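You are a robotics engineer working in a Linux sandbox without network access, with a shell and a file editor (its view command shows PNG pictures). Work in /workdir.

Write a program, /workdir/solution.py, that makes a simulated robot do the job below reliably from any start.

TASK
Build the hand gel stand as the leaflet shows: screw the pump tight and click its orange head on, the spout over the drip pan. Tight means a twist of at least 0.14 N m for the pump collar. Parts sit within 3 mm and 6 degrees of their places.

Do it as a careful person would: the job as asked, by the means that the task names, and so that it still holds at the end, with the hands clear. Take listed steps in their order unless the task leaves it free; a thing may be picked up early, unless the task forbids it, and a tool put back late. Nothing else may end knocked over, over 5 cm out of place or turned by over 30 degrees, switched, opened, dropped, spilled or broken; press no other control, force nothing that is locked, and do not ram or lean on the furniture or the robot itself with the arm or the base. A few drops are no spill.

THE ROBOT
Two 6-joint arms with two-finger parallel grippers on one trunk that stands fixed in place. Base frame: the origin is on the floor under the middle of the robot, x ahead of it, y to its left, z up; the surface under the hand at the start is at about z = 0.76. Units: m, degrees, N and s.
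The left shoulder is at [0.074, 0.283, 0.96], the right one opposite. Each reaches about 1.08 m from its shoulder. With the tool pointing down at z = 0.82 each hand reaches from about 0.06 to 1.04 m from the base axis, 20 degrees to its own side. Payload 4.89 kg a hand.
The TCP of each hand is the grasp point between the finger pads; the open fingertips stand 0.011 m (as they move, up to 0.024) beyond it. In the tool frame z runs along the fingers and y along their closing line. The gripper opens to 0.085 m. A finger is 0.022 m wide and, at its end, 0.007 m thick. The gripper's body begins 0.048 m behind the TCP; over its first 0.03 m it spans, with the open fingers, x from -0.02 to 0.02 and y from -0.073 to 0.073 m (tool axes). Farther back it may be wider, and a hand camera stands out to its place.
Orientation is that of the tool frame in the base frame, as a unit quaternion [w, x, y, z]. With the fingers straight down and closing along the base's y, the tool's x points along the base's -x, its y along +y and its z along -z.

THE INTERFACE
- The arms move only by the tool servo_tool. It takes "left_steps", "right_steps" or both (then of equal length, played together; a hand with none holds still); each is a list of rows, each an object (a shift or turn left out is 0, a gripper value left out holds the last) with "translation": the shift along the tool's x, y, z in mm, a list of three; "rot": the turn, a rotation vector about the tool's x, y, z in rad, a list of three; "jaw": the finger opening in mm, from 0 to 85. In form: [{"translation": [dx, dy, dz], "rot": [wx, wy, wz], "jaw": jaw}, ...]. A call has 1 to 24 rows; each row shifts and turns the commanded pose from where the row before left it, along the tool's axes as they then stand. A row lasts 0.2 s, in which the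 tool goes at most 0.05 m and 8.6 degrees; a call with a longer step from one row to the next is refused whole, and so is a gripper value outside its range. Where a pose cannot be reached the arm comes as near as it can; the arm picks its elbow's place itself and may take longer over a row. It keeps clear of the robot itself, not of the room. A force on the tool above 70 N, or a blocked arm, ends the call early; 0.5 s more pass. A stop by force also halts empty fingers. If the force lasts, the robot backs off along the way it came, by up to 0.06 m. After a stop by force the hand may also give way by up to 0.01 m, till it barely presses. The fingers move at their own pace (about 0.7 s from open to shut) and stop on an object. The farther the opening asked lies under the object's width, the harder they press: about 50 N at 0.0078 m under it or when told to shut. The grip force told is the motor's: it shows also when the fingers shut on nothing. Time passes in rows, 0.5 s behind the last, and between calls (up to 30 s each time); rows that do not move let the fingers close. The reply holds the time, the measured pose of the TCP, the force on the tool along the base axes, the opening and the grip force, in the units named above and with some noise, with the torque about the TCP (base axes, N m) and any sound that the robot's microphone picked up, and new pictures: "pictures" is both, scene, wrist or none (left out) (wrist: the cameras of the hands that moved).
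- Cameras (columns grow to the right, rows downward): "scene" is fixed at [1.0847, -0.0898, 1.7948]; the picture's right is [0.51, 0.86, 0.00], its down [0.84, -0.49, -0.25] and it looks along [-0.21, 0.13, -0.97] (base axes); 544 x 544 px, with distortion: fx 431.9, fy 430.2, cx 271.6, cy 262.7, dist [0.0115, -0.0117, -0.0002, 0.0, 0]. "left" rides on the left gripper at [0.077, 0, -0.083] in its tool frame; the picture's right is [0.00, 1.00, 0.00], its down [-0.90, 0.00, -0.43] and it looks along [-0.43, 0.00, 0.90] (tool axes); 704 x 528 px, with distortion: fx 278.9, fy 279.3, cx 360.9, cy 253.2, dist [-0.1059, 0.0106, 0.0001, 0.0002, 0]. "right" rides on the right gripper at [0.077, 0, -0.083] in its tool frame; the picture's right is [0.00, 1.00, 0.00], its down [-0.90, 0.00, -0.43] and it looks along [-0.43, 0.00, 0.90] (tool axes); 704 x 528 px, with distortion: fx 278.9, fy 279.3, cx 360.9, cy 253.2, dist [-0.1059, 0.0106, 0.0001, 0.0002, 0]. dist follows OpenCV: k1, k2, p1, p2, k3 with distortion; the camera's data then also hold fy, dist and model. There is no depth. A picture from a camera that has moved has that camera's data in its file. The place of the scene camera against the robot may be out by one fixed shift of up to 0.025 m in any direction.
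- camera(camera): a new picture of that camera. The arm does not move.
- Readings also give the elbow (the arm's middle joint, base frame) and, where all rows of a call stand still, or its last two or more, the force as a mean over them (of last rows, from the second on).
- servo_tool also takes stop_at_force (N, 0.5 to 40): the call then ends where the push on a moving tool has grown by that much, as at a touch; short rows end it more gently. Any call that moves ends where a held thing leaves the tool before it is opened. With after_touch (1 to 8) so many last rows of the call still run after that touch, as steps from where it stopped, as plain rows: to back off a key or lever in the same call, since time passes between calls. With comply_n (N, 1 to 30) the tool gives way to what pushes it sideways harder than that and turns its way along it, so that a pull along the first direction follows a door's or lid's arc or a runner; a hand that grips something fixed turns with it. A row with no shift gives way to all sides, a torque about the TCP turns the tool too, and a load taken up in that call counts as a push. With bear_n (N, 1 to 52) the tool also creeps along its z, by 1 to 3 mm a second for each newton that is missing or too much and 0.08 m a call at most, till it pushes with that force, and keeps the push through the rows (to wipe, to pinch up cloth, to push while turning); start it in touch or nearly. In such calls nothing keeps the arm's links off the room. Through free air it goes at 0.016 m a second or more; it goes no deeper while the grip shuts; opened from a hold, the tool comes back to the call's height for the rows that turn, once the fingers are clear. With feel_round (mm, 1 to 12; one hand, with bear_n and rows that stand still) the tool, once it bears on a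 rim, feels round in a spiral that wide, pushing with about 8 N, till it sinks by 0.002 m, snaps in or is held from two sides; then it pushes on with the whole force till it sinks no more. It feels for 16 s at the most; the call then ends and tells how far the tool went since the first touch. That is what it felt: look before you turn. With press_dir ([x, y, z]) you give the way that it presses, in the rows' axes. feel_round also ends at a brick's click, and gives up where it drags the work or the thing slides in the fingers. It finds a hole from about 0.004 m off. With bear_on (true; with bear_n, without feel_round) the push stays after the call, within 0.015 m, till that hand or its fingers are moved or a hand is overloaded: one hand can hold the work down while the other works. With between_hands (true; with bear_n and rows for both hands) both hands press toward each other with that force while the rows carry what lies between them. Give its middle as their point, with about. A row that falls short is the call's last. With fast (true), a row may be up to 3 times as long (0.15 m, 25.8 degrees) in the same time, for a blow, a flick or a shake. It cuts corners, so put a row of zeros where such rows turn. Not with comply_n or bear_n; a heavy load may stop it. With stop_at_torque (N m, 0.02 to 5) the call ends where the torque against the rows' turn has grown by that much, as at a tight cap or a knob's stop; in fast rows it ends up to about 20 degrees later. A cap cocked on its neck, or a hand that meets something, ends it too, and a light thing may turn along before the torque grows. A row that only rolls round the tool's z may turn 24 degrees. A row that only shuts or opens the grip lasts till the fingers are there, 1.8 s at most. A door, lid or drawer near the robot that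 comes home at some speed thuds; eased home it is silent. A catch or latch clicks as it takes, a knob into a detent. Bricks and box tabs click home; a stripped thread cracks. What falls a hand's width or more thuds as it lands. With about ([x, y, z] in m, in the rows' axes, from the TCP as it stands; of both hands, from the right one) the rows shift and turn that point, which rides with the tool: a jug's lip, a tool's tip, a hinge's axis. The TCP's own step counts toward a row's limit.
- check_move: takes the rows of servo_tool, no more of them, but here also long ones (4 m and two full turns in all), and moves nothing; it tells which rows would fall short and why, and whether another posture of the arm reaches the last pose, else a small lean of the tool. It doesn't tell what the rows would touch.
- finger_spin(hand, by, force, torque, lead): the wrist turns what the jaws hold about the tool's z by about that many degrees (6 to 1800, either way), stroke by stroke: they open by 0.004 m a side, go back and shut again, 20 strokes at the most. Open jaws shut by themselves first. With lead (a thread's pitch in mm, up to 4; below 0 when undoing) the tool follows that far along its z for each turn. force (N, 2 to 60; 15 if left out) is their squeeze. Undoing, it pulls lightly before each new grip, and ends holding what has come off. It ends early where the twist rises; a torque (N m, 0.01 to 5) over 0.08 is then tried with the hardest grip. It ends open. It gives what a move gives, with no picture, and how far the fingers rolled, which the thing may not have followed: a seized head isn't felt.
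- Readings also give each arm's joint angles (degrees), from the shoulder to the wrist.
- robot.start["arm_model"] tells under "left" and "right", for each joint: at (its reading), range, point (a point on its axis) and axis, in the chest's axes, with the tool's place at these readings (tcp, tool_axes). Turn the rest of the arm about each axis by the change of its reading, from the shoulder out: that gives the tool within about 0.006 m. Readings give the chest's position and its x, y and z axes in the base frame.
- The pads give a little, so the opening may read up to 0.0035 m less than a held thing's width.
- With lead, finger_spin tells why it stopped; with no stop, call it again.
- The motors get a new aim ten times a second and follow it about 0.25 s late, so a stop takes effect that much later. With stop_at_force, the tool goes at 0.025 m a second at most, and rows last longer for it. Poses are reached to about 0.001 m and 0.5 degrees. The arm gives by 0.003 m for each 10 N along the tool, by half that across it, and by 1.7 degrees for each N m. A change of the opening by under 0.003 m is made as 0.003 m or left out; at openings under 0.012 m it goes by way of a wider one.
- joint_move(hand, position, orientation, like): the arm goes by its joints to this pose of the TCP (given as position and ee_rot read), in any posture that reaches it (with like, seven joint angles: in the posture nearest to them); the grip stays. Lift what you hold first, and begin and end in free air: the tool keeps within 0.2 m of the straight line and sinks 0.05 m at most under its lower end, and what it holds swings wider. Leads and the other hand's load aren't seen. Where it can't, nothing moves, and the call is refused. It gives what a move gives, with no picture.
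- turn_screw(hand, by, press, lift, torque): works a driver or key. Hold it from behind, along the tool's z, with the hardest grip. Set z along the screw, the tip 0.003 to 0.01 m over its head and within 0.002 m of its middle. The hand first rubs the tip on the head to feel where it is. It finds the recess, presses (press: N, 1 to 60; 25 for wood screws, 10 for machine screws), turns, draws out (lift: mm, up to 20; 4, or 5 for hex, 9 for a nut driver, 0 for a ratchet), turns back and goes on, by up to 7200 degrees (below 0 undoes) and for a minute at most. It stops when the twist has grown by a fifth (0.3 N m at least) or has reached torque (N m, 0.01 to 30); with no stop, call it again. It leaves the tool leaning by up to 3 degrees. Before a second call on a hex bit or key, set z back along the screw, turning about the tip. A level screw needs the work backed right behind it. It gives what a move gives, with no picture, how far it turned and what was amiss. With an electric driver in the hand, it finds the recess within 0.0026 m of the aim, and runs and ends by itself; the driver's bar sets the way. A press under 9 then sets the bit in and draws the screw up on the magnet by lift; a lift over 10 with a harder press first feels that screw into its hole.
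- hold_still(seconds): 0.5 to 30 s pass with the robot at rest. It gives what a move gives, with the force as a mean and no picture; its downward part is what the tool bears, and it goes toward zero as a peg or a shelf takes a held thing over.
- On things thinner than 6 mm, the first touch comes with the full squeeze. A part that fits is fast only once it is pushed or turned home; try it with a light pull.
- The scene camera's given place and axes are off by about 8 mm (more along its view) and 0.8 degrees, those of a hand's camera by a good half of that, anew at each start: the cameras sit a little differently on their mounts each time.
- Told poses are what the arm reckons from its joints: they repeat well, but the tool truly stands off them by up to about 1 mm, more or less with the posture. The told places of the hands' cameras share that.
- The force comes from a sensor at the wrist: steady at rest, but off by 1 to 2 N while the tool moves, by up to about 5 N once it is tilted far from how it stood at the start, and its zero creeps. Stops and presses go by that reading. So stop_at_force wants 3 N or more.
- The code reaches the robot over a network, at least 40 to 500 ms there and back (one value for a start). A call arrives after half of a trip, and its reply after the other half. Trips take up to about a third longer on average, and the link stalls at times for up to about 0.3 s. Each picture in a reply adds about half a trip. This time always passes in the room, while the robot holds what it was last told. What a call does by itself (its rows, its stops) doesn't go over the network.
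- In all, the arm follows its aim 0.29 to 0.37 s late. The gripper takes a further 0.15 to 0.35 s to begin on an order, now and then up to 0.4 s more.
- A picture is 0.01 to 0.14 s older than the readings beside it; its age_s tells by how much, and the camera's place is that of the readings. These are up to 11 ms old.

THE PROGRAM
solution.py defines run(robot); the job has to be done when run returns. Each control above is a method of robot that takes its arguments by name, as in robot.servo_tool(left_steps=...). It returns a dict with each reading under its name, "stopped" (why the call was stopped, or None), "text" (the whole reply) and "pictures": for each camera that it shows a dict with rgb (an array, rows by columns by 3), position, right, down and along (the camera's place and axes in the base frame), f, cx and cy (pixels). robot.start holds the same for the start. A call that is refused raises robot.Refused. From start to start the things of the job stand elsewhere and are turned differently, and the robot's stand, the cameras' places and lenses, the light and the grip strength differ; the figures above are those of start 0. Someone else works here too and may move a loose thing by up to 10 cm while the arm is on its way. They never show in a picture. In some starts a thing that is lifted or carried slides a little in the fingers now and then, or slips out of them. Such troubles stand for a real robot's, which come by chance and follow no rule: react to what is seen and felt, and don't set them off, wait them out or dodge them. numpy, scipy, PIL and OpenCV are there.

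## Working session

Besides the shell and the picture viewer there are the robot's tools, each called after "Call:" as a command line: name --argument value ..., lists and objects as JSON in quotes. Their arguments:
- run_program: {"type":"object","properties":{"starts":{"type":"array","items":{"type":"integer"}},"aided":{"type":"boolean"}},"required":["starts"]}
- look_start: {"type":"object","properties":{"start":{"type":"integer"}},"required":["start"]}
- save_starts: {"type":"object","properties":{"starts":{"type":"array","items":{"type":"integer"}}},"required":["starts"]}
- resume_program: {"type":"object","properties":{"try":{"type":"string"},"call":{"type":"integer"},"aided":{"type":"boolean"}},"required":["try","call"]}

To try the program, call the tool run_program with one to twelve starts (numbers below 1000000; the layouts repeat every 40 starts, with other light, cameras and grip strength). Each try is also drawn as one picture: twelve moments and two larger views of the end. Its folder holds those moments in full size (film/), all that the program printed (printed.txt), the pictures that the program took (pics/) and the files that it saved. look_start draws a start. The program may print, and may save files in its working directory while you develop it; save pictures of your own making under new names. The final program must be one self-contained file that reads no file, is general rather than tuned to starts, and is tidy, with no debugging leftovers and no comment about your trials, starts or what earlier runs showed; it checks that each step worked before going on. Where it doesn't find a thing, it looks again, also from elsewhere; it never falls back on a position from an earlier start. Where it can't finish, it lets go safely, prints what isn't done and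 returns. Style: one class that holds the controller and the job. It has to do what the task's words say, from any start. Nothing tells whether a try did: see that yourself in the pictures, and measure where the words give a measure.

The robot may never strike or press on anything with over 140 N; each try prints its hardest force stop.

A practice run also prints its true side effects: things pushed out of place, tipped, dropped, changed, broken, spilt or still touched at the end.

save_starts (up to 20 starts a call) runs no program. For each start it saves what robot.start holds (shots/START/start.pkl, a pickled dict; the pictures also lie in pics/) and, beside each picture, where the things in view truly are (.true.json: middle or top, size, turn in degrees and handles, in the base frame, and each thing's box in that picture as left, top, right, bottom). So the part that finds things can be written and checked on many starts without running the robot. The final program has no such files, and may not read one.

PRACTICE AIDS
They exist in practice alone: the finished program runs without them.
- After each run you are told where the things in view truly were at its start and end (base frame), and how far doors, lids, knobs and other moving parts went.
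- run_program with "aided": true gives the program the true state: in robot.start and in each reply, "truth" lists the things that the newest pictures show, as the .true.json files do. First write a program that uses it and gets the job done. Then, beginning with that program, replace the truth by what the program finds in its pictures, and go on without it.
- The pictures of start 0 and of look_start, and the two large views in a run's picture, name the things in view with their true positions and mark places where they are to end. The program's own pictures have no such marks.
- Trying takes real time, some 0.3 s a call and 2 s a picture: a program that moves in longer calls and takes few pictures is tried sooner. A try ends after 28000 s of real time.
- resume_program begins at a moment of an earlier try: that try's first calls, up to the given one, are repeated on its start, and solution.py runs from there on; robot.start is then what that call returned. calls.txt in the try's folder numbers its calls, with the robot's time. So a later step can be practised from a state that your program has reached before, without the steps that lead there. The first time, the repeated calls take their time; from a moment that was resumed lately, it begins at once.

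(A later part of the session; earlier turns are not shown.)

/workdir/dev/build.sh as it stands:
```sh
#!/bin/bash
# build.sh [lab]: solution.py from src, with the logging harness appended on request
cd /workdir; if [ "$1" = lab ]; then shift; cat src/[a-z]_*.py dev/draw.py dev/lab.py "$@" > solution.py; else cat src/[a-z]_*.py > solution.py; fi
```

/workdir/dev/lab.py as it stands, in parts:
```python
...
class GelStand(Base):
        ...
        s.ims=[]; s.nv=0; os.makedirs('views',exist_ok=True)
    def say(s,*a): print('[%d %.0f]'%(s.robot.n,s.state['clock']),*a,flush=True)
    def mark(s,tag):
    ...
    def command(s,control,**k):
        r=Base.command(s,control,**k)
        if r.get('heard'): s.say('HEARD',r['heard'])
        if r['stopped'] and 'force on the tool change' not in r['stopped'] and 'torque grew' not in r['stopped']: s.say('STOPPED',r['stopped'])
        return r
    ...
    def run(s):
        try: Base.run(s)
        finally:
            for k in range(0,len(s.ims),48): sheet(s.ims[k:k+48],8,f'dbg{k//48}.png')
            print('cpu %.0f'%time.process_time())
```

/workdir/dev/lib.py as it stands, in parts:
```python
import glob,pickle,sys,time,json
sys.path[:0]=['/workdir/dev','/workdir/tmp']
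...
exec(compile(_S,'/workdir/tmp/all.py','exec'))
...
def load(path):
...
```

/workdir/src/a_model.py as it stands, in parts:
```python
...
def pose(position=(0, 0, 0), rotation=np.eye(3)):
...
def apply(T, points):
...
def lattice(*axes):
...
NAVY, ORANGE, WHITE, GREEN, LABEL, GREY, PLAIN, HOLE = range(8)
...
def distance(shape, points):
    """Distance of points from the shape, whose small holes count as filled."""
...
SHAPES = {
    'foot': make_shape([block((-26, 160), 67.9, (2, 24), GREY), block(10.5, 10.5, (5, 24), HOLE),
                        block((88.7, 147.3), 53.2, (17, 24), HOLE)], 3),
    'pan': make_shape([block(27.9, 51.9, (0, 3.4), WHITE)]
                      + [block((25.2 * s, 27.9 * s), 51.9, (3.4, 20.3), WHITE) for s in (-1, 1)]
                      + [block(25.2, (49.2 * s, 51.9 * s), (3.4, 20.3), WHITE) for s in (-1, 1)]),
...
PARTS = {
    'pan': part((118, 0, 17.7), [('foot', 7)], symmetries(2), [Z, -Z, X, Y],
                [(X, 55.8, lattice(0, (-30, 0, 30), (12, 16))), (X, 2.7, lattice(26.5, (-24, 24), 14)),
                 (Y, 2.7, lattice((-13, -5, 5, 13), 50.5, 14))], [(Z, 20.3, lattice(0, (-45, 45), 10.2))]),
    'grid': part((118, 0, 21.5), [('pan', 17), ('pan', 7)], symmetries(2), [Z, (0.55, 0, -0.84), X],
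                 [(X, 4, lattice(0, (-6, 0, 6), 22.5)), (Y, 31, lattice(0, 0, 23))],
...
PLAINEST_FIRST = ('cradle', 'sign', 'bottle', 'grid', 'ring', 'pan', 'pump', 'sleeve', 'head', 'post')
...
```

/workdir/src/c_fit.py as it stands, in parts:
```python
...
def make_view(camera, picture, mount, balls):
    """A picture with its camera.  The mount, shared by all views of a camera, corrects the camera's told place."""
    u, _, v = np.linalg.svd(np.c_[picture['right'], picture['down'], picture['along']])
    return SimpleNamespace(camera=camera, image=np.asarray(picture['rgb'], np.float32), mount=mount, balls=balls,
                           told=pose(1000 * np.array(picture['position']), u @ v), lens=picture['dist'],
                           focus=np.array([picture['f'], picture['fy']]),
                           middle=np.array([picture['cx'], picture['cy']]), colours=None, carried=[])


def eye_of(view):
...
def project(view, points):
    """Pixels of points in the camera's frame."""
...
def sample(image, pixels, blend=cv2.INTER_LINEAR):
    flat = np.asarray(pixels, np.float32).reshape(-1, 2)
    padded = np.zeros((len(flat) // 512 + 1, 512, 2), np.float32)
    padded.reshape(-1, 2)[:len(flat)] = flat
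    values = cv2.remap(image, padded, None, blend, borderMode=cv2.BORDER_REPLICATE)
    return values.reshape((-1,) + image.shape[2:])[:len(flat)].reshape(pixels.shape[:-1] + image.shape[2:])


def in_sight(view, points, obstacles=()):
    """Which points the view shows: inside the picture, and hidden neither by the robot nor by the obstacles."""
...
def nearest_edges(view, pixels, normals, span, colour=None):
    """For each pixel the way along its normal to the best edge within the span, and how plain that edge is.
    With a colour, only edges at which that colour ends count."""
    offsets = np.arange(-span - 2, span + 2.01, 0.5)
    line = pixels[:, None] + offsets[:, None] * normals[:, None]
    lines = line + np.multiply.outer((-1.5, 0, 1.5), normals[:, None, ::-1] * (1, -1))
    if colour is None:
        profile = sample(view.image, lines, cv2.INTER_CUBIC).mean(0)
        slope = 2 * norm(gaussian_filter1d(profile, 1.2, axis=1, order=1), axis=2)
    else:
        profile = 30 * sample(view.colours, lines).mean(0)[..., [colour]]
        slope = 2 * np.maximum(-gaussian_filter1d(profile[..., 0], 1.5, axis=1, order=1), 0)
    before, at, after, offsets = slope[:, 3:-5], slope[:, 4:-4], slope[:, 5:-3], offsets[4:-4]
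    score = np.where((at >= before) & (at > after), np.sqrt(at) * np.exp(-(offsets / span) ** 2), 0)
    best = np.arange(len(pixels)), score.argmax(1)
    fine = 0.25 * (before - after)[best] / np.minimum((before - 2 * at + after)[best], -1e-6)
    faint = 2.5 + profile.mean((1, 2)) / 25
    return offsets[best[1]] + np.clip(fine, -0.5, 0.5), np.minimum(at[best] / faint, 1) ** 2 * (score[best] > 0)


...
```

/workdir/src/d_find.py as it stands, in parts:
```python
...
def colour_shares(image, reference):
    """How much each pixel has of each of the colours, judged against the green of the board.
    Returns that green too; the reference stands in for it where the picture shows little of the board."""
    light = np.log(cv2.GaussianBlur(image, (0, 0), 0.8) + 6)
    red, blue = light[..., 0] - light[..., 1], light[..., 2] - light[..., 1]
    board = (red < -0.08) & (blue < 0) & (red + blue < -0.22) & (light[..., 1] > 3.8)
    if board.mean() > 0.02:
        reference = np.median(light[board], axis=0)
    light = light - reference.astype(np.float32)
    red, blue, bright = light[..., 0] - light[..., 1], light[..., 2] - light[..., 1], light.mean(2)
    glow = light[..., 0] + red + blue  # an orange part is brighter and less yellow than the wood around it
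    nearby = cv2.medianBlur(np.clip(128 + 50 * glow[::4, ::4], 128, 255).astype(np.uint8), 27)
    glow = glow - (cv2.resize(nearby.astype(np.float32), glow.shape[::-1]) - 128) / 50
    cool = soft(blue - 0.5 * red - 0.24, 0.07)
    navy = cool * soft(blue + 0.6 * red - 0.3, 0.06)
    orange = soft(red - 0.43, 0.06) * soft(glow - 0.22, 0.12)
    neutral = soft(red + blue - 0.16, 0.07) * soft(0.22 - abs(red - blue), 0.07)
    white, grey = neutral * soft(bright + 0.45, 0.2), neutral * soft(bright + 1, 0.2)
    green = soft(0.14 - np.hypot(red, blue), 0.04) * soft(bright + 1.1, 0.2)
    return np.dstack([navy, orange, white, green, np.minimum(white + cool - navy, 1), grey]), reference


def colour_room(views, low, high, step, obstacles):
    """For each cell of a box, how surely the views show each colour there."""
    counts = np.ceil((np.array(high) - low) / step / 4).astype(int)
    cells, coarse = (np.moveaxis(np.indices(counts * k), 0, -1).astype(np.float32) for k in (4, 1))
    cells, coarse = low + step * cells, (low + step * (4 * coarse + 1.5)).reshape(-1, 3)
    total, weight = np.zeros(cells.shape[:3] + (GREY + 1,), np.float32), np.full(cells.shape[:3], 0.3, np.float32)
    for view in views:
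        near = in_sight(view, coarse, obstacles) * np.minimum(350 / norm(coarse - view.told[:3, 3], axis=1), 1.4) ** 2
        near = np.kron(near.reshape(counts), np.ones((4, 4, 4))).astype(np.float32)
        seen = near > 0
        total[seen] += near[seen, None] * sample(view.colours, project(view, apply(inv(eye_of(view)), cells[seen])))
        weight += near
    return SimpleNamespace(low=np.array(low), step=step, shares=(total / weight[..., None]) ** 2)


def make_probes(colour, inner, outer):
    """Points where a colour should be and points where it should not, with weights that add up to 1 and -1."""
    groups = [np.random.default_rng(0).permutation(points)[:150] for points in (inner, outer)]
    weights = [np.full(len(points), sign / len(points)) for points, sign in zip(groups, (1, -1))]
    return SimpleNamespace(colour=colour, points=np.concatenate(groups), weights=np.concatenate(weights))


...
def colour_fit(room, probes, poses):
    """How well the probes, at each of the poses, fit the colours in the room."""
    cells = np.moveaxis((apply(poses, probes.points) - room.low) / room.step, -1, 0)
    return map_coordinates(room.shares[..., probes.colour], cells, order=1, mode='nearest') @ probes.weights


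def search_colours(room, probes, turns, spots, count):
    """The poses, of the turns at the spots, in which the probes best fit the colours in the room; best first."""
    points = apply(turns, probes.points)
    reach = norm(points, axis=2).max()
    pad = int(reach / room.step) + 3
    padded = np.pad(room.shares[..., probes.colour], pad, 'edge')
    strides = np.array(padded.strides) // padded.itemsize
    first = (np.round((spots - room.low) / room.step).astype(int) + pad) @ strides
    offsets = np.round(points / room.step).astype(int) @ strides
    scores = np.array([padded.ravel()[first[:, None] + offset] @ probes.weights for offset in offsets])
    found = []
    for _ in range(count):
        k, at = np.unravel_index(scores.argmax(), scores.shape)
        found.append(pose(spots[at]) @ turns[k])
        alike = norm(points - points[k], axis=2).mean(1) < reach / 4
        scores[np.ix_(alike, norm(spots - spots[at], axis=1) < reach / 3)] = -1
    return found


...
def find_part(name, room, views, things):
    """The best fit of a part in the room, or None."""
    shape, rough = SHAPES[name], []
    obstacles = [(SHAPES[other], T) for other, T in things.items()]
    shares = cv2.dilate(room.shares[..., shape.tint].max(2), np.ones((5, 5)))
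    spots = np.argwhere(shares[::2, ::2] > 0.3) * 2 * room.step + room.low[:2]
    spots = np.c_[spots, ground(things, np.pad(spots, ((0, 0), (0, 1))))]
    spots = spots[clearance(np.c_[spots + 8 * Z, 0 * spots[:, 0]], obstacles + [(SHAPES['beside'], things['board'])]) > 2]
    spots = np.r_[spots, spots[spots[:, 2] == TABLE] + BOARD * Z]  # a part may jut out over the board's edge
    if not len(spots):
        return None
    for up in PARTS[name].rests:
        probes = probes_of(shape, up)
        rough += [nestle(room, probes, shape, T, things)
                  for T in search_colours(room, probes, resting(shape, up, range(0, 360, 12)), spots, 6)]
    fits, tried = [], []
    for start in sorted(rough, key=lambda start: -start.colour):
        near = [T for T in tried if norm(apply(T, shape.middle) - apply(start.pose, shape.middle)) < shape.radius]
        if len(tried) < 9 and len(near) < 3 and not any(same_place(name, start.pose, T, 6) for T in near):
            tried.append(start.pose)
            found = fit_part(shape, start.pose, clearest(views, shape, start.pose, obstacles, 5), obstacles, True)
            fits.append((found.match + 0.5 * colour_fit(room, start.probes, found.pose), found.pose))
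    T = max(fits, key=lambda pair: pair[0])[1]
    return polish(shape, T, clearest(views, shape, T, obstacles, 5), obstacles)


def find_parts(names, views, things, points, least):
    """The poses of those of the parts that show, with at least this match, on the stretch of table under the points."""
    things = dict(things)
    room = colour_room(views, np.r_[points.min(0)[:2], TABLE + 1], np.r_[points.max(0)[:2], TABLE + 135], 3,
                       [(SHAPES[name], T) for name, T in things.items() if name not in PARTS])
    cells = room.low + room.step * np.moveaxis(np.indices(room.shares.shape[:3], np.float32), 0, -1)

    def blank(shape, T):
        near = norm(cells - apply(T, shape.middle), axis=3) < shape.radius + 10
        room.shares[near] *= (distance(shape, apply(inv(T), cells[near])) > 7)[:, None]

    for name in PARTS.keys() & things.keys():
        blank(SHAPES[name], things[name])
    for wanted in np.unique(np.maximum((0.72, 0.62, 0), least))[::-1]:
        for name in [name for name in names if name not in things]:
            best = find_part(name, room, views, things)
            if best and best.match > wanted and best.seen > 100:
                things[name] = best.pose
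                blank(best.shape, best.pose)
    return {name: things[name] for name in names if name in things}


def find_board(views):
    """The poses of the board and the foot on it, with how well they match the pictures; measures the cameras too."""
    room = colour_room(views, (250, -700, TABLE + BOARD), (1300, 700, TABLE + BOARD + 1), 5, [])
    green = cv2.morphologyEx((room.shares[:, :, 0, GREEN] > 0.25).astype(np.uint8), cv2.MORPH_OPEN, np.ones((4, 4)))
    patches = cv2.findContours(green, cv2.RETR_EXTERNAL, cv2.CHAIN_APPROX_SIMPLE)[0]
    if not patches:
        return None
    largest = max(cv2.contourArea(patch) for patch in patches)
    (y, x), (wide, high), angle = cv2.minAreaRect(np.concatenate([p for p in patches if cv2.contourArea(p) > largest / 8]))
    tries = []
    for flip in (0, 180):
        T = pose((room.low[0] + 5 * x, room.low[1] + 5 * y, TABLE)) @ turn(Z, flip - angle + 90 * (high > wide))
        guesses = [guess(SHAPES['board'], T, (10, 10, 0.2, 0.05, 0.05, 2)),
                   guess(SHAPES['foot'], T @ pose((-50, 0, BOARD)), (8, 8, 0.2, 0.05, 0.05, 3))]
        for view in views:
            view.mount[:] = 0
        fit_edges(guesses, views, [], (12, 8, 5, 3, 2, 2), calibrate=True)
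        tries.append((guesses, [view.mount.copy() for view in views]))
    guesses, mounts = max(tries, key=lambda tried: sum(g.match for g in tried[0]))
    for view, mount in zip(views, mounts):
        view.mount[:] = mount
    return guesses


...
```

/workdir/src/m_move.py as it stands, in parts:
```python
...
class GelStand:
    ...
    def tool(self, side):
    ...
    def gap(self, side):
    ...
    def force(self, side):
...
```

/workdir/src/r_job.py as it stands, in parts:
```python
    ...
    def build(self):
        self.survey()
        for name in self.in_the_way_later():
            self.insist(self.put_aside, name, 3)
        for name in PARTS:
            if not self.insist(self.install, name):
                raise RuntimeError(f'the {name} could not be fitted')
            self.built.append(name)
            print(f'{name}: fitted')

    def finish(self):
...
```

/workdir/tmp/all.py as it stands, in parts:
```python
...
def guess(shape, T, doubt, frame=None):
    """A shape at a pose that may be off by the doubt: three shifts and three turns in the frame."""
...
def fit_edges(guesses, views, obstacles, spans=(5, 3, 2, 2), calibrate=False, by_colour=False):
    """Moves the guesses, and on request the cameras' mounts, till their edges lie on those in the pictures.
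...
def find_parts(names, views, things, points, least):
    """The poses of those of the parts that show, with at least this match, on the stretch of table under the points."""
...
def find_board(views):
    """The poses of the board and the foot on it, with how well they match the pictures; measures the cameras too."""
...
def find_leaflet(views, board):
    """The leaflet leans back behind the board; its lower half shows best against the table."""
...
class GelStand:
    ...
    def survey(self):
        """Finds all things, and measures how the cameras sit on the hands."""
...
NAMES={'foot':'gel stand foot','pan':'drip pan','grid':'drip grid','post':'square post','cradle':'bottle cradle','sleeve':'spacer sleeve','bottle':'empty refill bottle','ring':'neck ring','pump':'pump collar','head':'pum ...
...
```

View /workdir/runs/034_start16/dbg0.png

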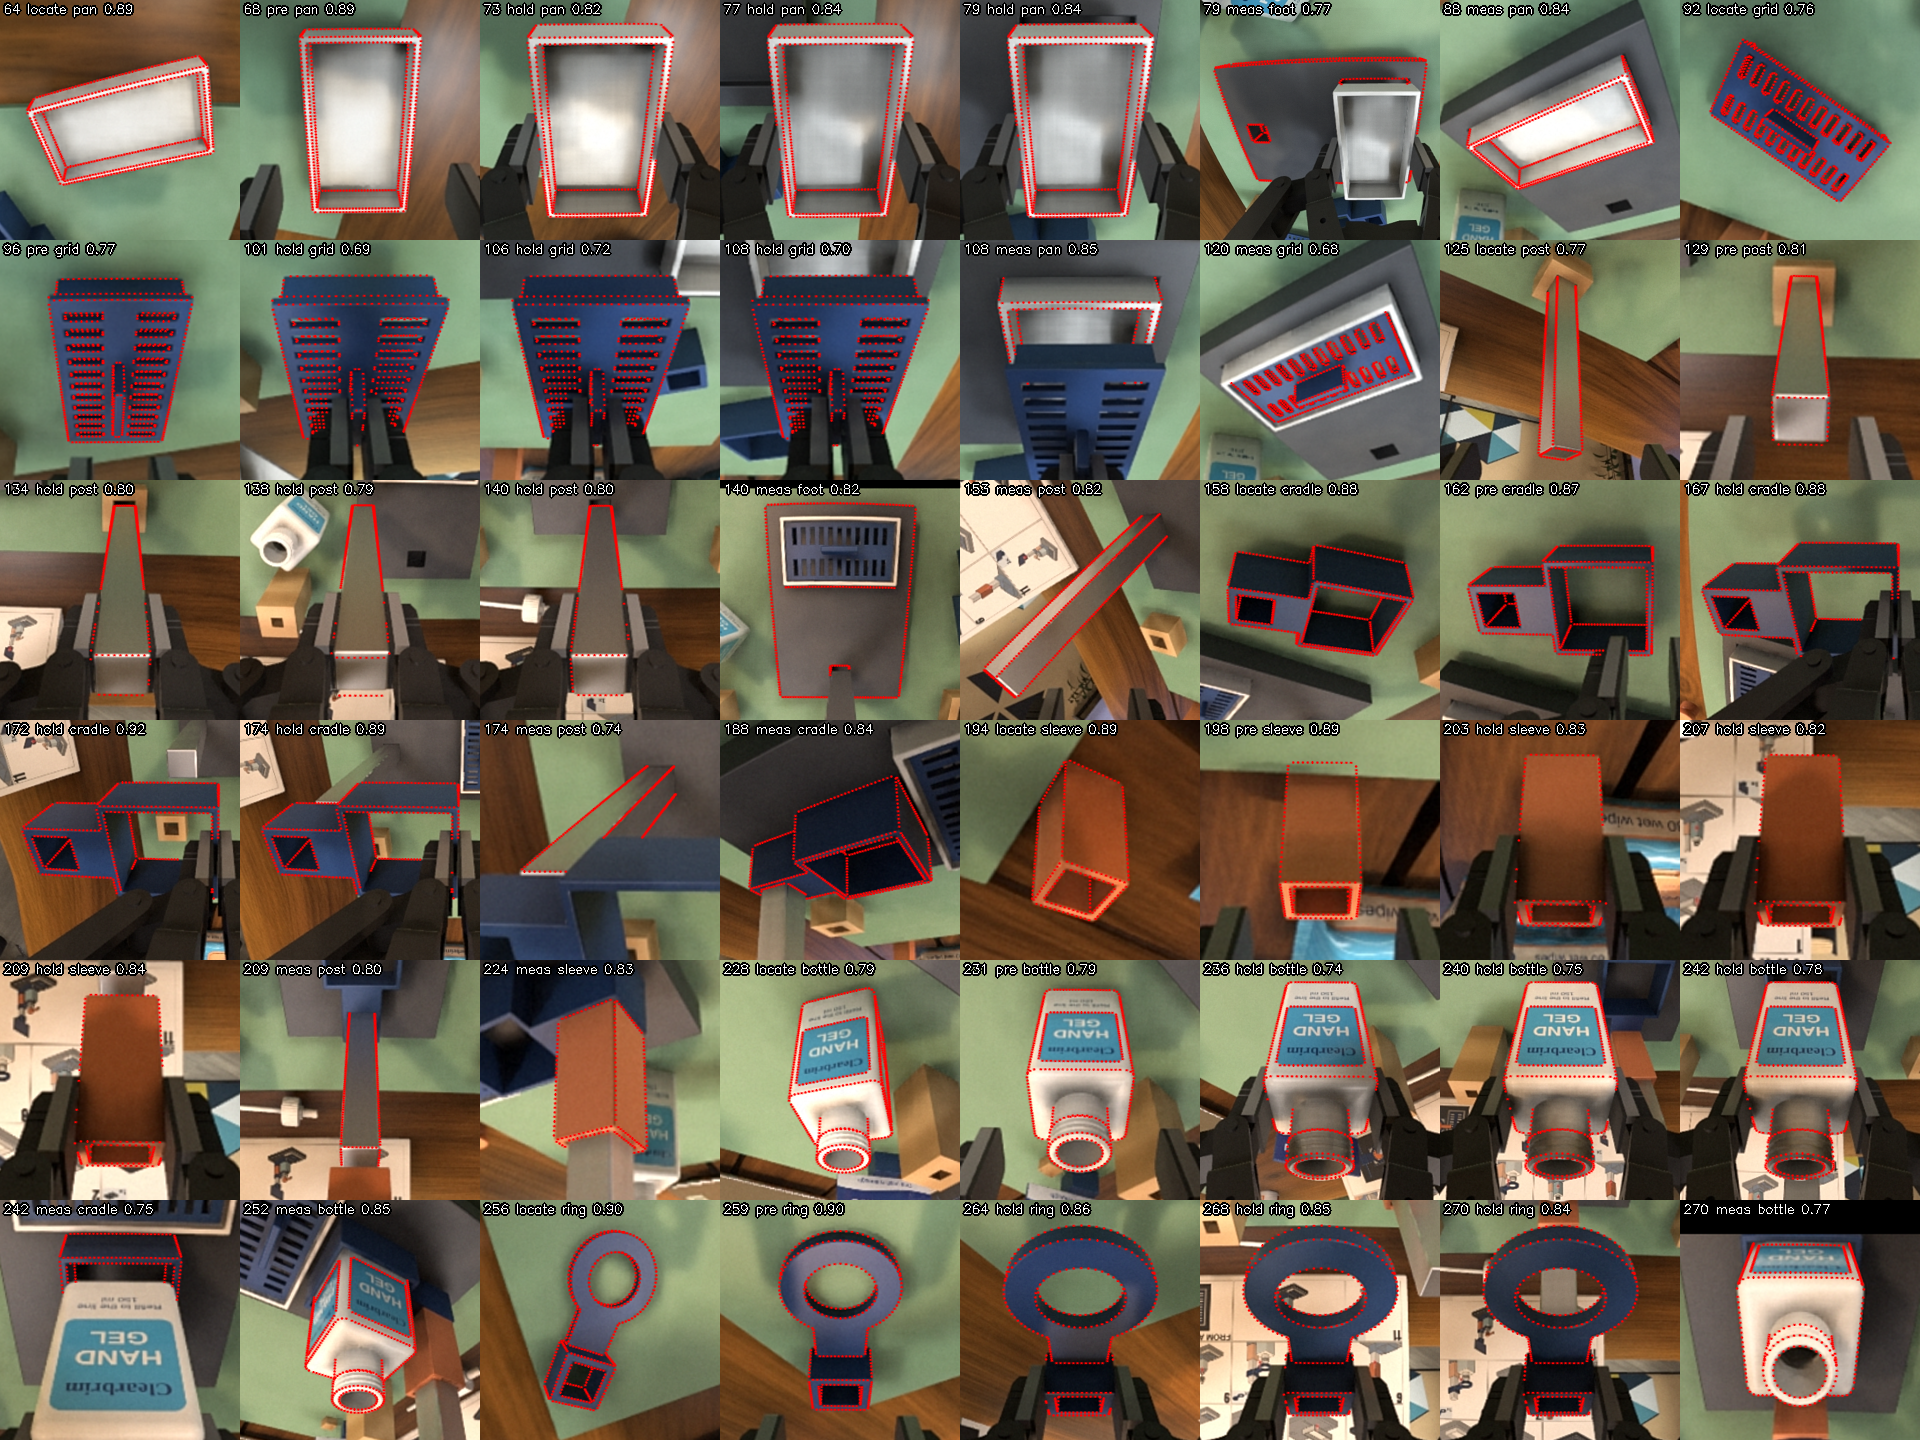

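```bash
cd /workdir && for d in runs/030_* runs/031_*; do echo $d $(stat -c %y $d/solution.py | cut -c12-19) $(stat -c %y $d/printed.txt | cut -c12-19); done | sort -k2; nproc; free -m; cat tmp/plan_all.sh; cat tmp/t3.py
```

```text
runs/030_start6 20:24:02 20:25:48
runs/030_start14 20:24:02 20:25:57
runs/030_start10 20:24:02 20:25:59
runs/030_start5 20:24:02 20:26:00
runs/030_start13 20:24:24 20:26:15
runs/030_start4 20:24:26 20:26:20
runs/030_start2 20:24:27 20:26:20
runs/030_start15 20:24:29 20:26:18
runs/030_start1 20:24:55 20:26:33
runs/030_start11 20:24:56 20:26:32
runs/030_start7 20:24:56 20:26:35
runs/030_start12 20:24:57 20:26:36
runs/031_start27 20:43:05 20:44:51
runs/031_start18 20:43:06 20:44:52
runs/031_start23 20:43:06 20:45:02
runs/031_start24 20:43:07 20:45:02
runs/031_start16 20:43:26 20:45:13
runs/031_start21 20:43:28 20:45:19
runs/031_start22 20:43:30 20:45:11
runs/031_start19 20:43:30 20:45:14
runs/031_start20 20:43:55 20:45:44
runs/031_start28 20:43:56 20:45:41
runs/031_start25 20:43:57 20:45:51
runs/031_start17 20:43:58 20:45:35
2
               total        used        free      shared  buff/cache   available
Mem:            3984         322        3686          13         199        3662
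Swap:              0           0           0
export OMP_NUM_THREADS=1 OPENBLAS_NUM_THREADS=1
A="$@"; [ -z "$A" ] && A=$(seq 0 39)
P1=""; P2=""; i=0; for k in $A; do if [ $((i%2)) = 0 ]; then P1="$P1 lay/start$k"; else P2="$P2 lay/start$k"; fi; i=$((i+1)); done
(python tmp/t3.py $P1 > tmp/o1.txt 2>&1 &  python tmp/t3.py $P2 > tmp/o2.txt 2>&1; wait); cat tmp/o1.txt tmp/o2.txt | sort -n
exec(open('/workdir/dev/lib.py').read())
import sys
class R: pass
r=R(); r.start=pickle.load(open('shots/0/start.pkl','rb'))
J=GelStand(r); J.unseen=None
def setup(path):
    J.things=pickle.load(open(path+'/found.pkl','rb')); J.state=dict(r.start); J.tight=False
    for side,s in SIDES.items():
        J.state[side+'_position']=[.4,-.56*s,1.2]
if __name__=='__main__':
  for path in sys.argv[1:]:
    setup(path); line=path.split('start')[1]+':'; t0=time.time()
    for name in J.in_the_way_later():
        try: leg=J.plan(name,True); J.things[name]=leg.goal; line+=' (%s%s%d)'%(name[:2],leg.side[0].upper(),leg.cost)
        except RuntimeError: line+=' (%sfail)'%name[:2]
    for name in PARTS:
        line+=' '+name[:2]
        try:
            for k in range(4):
                leg=J.plan(name); J.things[name]=leg.goal
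                line+='%s%s%d'%('>' if k else '',leg.side[0].upper(),leg.cost)
                if leg.final: break
        except RuntimeError as e: line+='FAIL'
        J.things[name]=J.seat(name)
        try:
            if name=='pump': line+=' sc'+J.from_above(apply(J.seat('pump'),24.7*Z),43.8,np.linspace(-35,35,6),'pump')[0][0].upper(); J.tight=True; J.things[name]=J.seat(name)
            if name=='head': line+=' pr'+J.from_above(apply(J.seat('head'),42*Z),0,[0.],'head')[0][0].upper()
        except RuntimeError: line+=' TOPFAIL'
    print(line,'%.0fs'%(time.time()-t0),flush=True)
```

```bash
cd /workdir && cat tmp/t14.py; cat > tmp/t14.py <<'EOF'
exec(open('/workdir/dev/lib.py').read())
import resource
def rss(): return resource.getrusage(resource.RUSAGE_SELF).ru_maxrss//1024
for path in sys.argv[1:]:
    t0=time.time(); r0=rss(); V,tr=load(path+'/survey.pkl'); r1=rss()
    fits=find_board(V[:4]); leaf=find_leaflet(V[:4],fits[0].pose); things=dict(board=fits[0].pose,foot=fits[1].pose,leaflet=leaf.pose)
    fit_edges(fits,V,[(SHAPES['leaflet'],leaf.pose)],(9,7,5,3,2,2),calibrate=True); things.update(board=fits[0].pose,foot=fits[1].pose); r2=rss()
    post=guess(SHAPES['post'],things['board']@pose((-95,-150,11)),(1,1,.3,1,1,3)); fit_edges([post],V,[(SHAPES[n],T) for n,T in things.items()],(4,3,2,2)); things['post']=post.pose
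    pts=apply(things['board'],lattice(np.linspace(-290,270,15),np.linspace(-450,490,22),20))
    found=find_parts(PLAINEST_FIRST,V,things,pts,.55)
    print(path,' '.join('%s %s'%(n[:2],'%.0f'%norm(apply(found[n],SHAPES[n].middle)-1000*np.array(tr[NAMES[n]]['centre'])) if n in found and NAMES[n] in tr else '--' if n not in found else '?') for n in PARTS),'%.0fs'%(time.time()-t0),'rss',r0,r1,r2,rss(),flush=True)
    del V
EOF
sed -i 's/v.image=v.image.astype(.f4.); v.mount/v.carried=[]; v.image=v.image.astype("f4"); v.mount/' dev/lib.py; python tmp/t14.py lay/start16; /usr/bin/time -v python tmp/t3.py lay/start14 2>&1 | egrep "Maximum res|^14"
```

```text
exec(open('/workdir/dev/lib.py').read())
import sys,os
ORDER=('cradle','sign','bottle','grid','ring','pan','pump','sleeve','head')
ims=[]
for path in sys.argv[1:]:
    t0=time.time(); V,t=load(path+'/survey.pkl')
    b,f=find_board(V[:4]); l=find_leaflet(V[:4],b.pose); fit_edges([b,f],V,[(l.shape,l.pose)],(4,3,2,2),calibrate=True)
    B=b.pose; p=guess(SHAPES['post'],B@pose((-95,-150,11)),(1,1,.3,1,1,3)); fit_edges([p],V,[(g.shape,g.pose) for g in (b,f,l)],(4,3,2,2))
    things=dict(board=B,foot=f.pose,leaflet=l.pose,post=p.pose)
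    F=find_parts(ORDER,V,things,apply(B,lattice((-290,270),(-450,490),0)))
    line='%s %2.0fs post%.2f'%(path.split('start')[1],time.time()-t0,p.match)
    for n in ORDER:
        tr=t.get(NAMES[n]); g=F.get(n)
        if g is None: line+=f' {n}:MISSING'; continue
        e=norm(apply(g.pose,g.shape.middle)-1000*np.array(tr['centre'])) if tr else -1; tilt=angle_between(g.pose[:3,2],Z)
        if n in('cradle','sleeve'): tilt=min(tilt,180-tilt)
        bad=tr is None or e>3 or abs(tilt-tr['tilt'])>4
        line+=' %s%.2f'%(n[:2],g.match)+('[!%.0fmm t%.0f/%s]'%(e,tilt,tr and tr['tilt']) if bad else '')
        if bad or g.match<.66:
            for v in clearest(V,g.shape,g.pose,[],3): ims.append(overlay(v,[(g.shape,g.pose)],size=300,label=path.split('start')[1]+' '+n))
    print(line,flush=True); pickle.dump({**things,**{n:g.pose for n,g in F.items()}},open(path+'/found.pkl','wb'))
if ims: sheet(ims[:36],6,os.environ.get('OUT','tmp/m.png'))
lay/start16 pa 1 gr 1 po 1 cr 1 sl 1 bo 2 ri 1 pu 1 he 0 si 1 33s rss 87 337 364 765
```

```bash
cd /workdir && python - <<'EOF'
import re
def sub(f,a,b,n=1):
    s=open(f).read(); assert s.count(a)>=1,(f,a); open(f,'w').write(s.replace(a,b) if n==0 else s.replace(a,b,n))
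sub('src/c_fit.py',"image=np.asarray(picture['rgb'], np.float32)","image=np.array(picture['rgb'], np.uint8)")
sub('src/c_fit.py',"""    return values.reshape((-1,) + image.shape[2:])[:len(flat)].reshape(pixels.shape[:-1] + image.shape[2:])""",
"""    return values.reshape(-1, image.shape[2])[:len(flat)].reshape(pixels.shape[:-1] + (-1,)).astype(np.float32)""")
sub('src/c_fit.py',"profile = 30 * sample(view.colours, lines).mean(0)[..., [colour]]","profile = 30 / 255 * sample(view.colours, lines).mean(0)[..., [colour]]")
sub('src/d_find.py',"cv2.GaussianBlur(image, (0, 0), 0.8)","cv2.GaussianBlur(image.astype(np.float32), (0, 0), 0.8)")
sub('src/d_find.py','''"""How much each pixel has of each of the colours, judged''','''"""How much (of 255) each pixel has of each of the colours, judged''')
sub('src/d_find.py',"""    return np.dstack([navy, orange, white, green, np.minimum(white + cool - navy, 1), grey]), reference""",
"""    shares = np.dstack([navy, orange, white, green, np.minimum(white + cool - navy, 1), grey])
    return (255 * shares + 0.5).astype(np.uint8), reference""")
s=open('src/d_find.py').read()
a=s.index('def colour_room'); b=s.index('def make_probes')
s=s[:a]+'''def colour_room(views, low, high, step, obstacles):
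    """For each colour and each cell of a box, how surely the views show that colour there."""
    counts = np.ceil((np.array(high) - low) / step / 4).astype(int)
    coarse = low + step * (4 * lattice(*map(np.arange, counts)) + 1.5)
    weights = [in_sight(view, coarse, obstacles) * np.minimum(350 / norm(coarse - view.told[:3, 3], axis=1), 1.4) ** 2
               for view in views]
    shares, fine = np.zeros((GREY + 1, *4 * counts), np.float32), step * (lattice(*[np.arange(4)] * 3) - 1.5)
    for x, slab in enumerate(np.arange(len(coarse)).reshape(counts[0], -1)):
        total = np.zeros((len(slab), len(fine), GREY + 1))
        for view, weight in zip(views, weights):
            if (seen := weight[slab] > 0).any():
                pixels = project(view, apply(inv(eye_of(view)), coarse[slab[seen], None] + fine))
                total[seen] += weight[slab[seen], None, None] * sample(view.colours, pixels) / 255
        total /= 0.3 + sum(weight[slab, None, None] for weight in weights)
        total = total.reshape(*counts[1:], 4, 4, 4, -1).transpose(5, 2, 0, 3, 1, 4)
        shares[:, 4 * x:4 * x + 4] = total.reshape(GREY + 1, 4, *4 * counts[1:]) ** 2
    return SimpleNamespace(low=np.array(low), step=step, shares=shares)


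'''+s[b:]
s=s.replace("room.shares[..., probes.colour]","room.shares[probes.colour]").replace("room.shares[..., shape.tint]","room.shares[shape.tint]").replace("room.shares[:, :, 0, GREEN]","room.shares[GREEN, :, :, 0]")
a=s.index("    cells = room.low + room.step * np.moveaxis(np.indices(room.shares"); b=s.index("    for name in PARTS.keys() & things.keys()")
s=s[:a]+'''
    def blank(shape, T):
        middle, reach = (apply(T, shape.middle) - room.low) / room.step, (shape.radius + 10) / room.step
        spans = [np.flatnonzero(abs(np.arange(count) - at) < reach) for count, at in zip(room.shares.shape[1:], middle)]
        cells = np.stack(np.meshgrid(*spans), -1).reshape(-1, 3)
        x, y, z = cells[distance(shape, apply(inv(T), room.low + room.step * cells)) <= 7].T
        room.shares[:, x, y, z] = 0

'''+s[b:]
open('src/d_find.py','w').write(s)
sub('dev/lib.py','v.image=v.image.astype("f4"); ','')
EOF
python tmp/t14.py lay/start16 lay/start14; cat >> tmp/t3.py <<'EOF'
  import resource; print('rss',resource.getrusage(resource.RUSAGE_SELF).ru_maxrss//1024)
EOF
python tmp/t3.py lay/start14
```

```text
lay/start16 pa 1 gr 1 po 1 cr 1 sl 1 bo 2 ri 1 pu 1 he 0 si 1 31s rss 86 189 200 365
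lay/start14 pa 1 gr 1 po 1 cr 1 sl 1 bo 1 ri 1 pu 1 he 1 si 1 34s rss 365 365 365 388
14: (heR36) paR12 grR10 poR9 crR13 slR16 boR11 riL15 puR17 scR heR12 prR siR23>R13 10s
rss 195
```

```bash
cd /workdir && cat > tmp/mem.py <<'EOF'
exec(open('/workdir/dev/lib.py').read())
import tracemalloc
V,tr=load('lay/start14/survey.pkl'); things=pickle.load(open('lay/start14/found.pkl','rb')); things={k:things[k] for k in('board','foot','leaflet','post')}
tracemalloc.start()
pk={}
def wrap(n):
    f=globals()[n]
    def g(*a,**k):
        tracemalloc.reset_peak(); c=tracemalloc.get_traced_memory()[0]; r=f(*a,**k); pk[n]=max(pk.get(n,(0,0)),((tracemalloc.get_traced_memory()[1]-c)>>20,c>>20)); return r
    globals()[n]=g
for n in('colour_room','search_colours','probes_of','nestle','fit_edges','clearest'): wrap(n)
pts=apply(things['board'],lattice(np.linspace(-290,270,15),np.linspace(-450,490,22),20))
find_parts(('sign','pump','grid'),V,things,pts,.55); print(pk)
EOF
python tmp/mem.py
```

```text
{'colour_room': (207, 0), 'probes_of': (2, 65), 'search_colours': (76, 65), 'nestle': (1, 66), 'clearest': (0, 66), 'fit_edges': (13, 66)}
```

```bash
cd /workdir && python - <<'EOF'
def sub(f,a,b,n=1):
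    s=open(f).read(); assert s.count(a)>=1,(f,a); open(f,'w').write(s.replace(a,b,n))
s=open('src/d_find.py').read()
a=s.index('def colour_room'); b=s.index('def make_probes')
s=s[:a]+'''def colour_room(views, low, high, step, obstacles):
    """For each colour and each cell of a box, how surely the views show that colour there."""
    counts = np.ceil((np.array(high) - low) / step / 4).astype(int)
    shares, fine = np.zeros((GREY + 1, *4 * counts), np.float32), step * lattice(*[np.arange(4) - 1.5] * 3)
    for x in range(counts[0]):
        slab = low + step * (4 * lattice(x, range(counts[1]), range(counts[2])) + 1.5)
        total, weight = np.zeros((len(slab), len(fine), GREY + 1)), np.full((len(slab), 1, 1), 0.3)
        for view in views:
            if (seen := in_sight(view, slab, obstacles)).any():
                near = np.minimum(350 / norm(slab[seen] - view.told[:3, 3], axis=1), 1.4)[:, None, None] ** 2
                pixels = project(view, apply(inv(eye_of(view)), slab[seen, None] + fine))
                total[seen] += near * sample(view.colours, pixels) / 255
                weight[seen] += near
        total = (total / weight).reshape(*counts[1:], 4, 4, 4, -1).transpose(5, 2, 0, 3, 1, 4)
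        shares[:, 4 * x:4 * x + 4] = total.reshape(GREY + 1, 4, *4 * counts[1:]) ** 2
    return SimpleNamespace(low=np.array(low), step=step, shares=shares)


'''+s[b:]
a=s.index("    pad = int(reach / room.step) + 3"); b=s.index("    found = []\n    for _ in range(count)")
s=s[:a]+'''    cells, offsets = (np.round(some / room.step).astype(int) for some in (spots - room.low, points))
    before = np.maximum(-cells.min(0) - offsets.min((0, 1)), 0)
    after = np.maximum(cells.max(0) + offsets.max((0, 1)) + 1 - room.shares.shape[1:], 0)
    padded = np.pad(room.shares[probes.colour], np.c_[before, after], 'edge')
    strides = np.array(padded.strides) // padded.itemsize
    first = (cells + before) @ strides
    scores = np.array([padded.ravel()[first[:, None] + offset] @ probes.weights for offset in offsets @ strides])
'''+s[b:]
s=s.replace("weights=np.concatenate(weights))","weights=np.concatenate(weights, dtype='f4'))")
open('src/d_find.py','w').write(s)
EOF
python tmp/mem.py; python tmp/t14.py lay/start16 lay/start14
```

```text
{'colour_room': (76, 0), 'probes_of': (2, 65), 'search_colours': (35, 65), 'nestle': (1, 65), 'clearest': (0, 65), 'fit_edges': (13, 65)}
lay/start16 pa 1 gr 1 po 1 cr 1 sl 1 bo 2 ri 1 pu 1 he 0 si 1 32s rss 87 189 189 250
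lay/start14 pa 1 gr 1 po 1 cr 1 sl 1 bo 1 ri 1 pu 1 he 1 si 1 34s rss 250 250 250 277
```

```bash
cd /workdir && python - <<'EOF'
s=open('dev/lab.py').read()
s=s.replace("def say(s,*a): print('[%d %.0f]'%(s.robot.n,s.state['clock']),*a,flush=True)","def say(s,*a): print('[%d %.0f]'%(s.robot.n,s.state['clock']),*a,flush=True,file=open('log.txt','a'))")
s=s.replace("            print('cpu %.0f'%time.process_time())","            import resource; s.say('END cpu %.0f rss %d'%(time.process_time(),resource.getrusage(resource.RUSAGE_SELF).ru_maxrss//1024),s.built)")
s=s.replace("""        if r['stopped'] and 'force on""","""        if control=='servo_tool':
            sd='left' if 'left_steps' in k else 'right'
            print(s.robot.n,'%.1f'%r['clock'],sd[0],len(k[sd+'_steps']),sys._getframe(2).f_code.co_name,sys._getframe(3).f_code.co_name,s.tool(sd)[:3,3],'gap %.1f/%.0f'%(s.gap(sd),r[sd+'_finger_force']),'F',s.force(sd),'M %.2f %.2f %.2f'%tuple(r[sd+'_ft_torque']),r['stopped'] or '',r.get('heard') or '',file=open('moves.txt','a'))
        if r['stopped'] and 'force on""")
open('dev/lab.py','w').write(s)
s=open('src/r_job.py').read()
s=s.replace("            print(f'{name}: fitted')\n","")
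open('src/r_job.py','w').write(s)
EOF
dev/build.sh lab; python -c "import solution"
```

```text
(no output)
```

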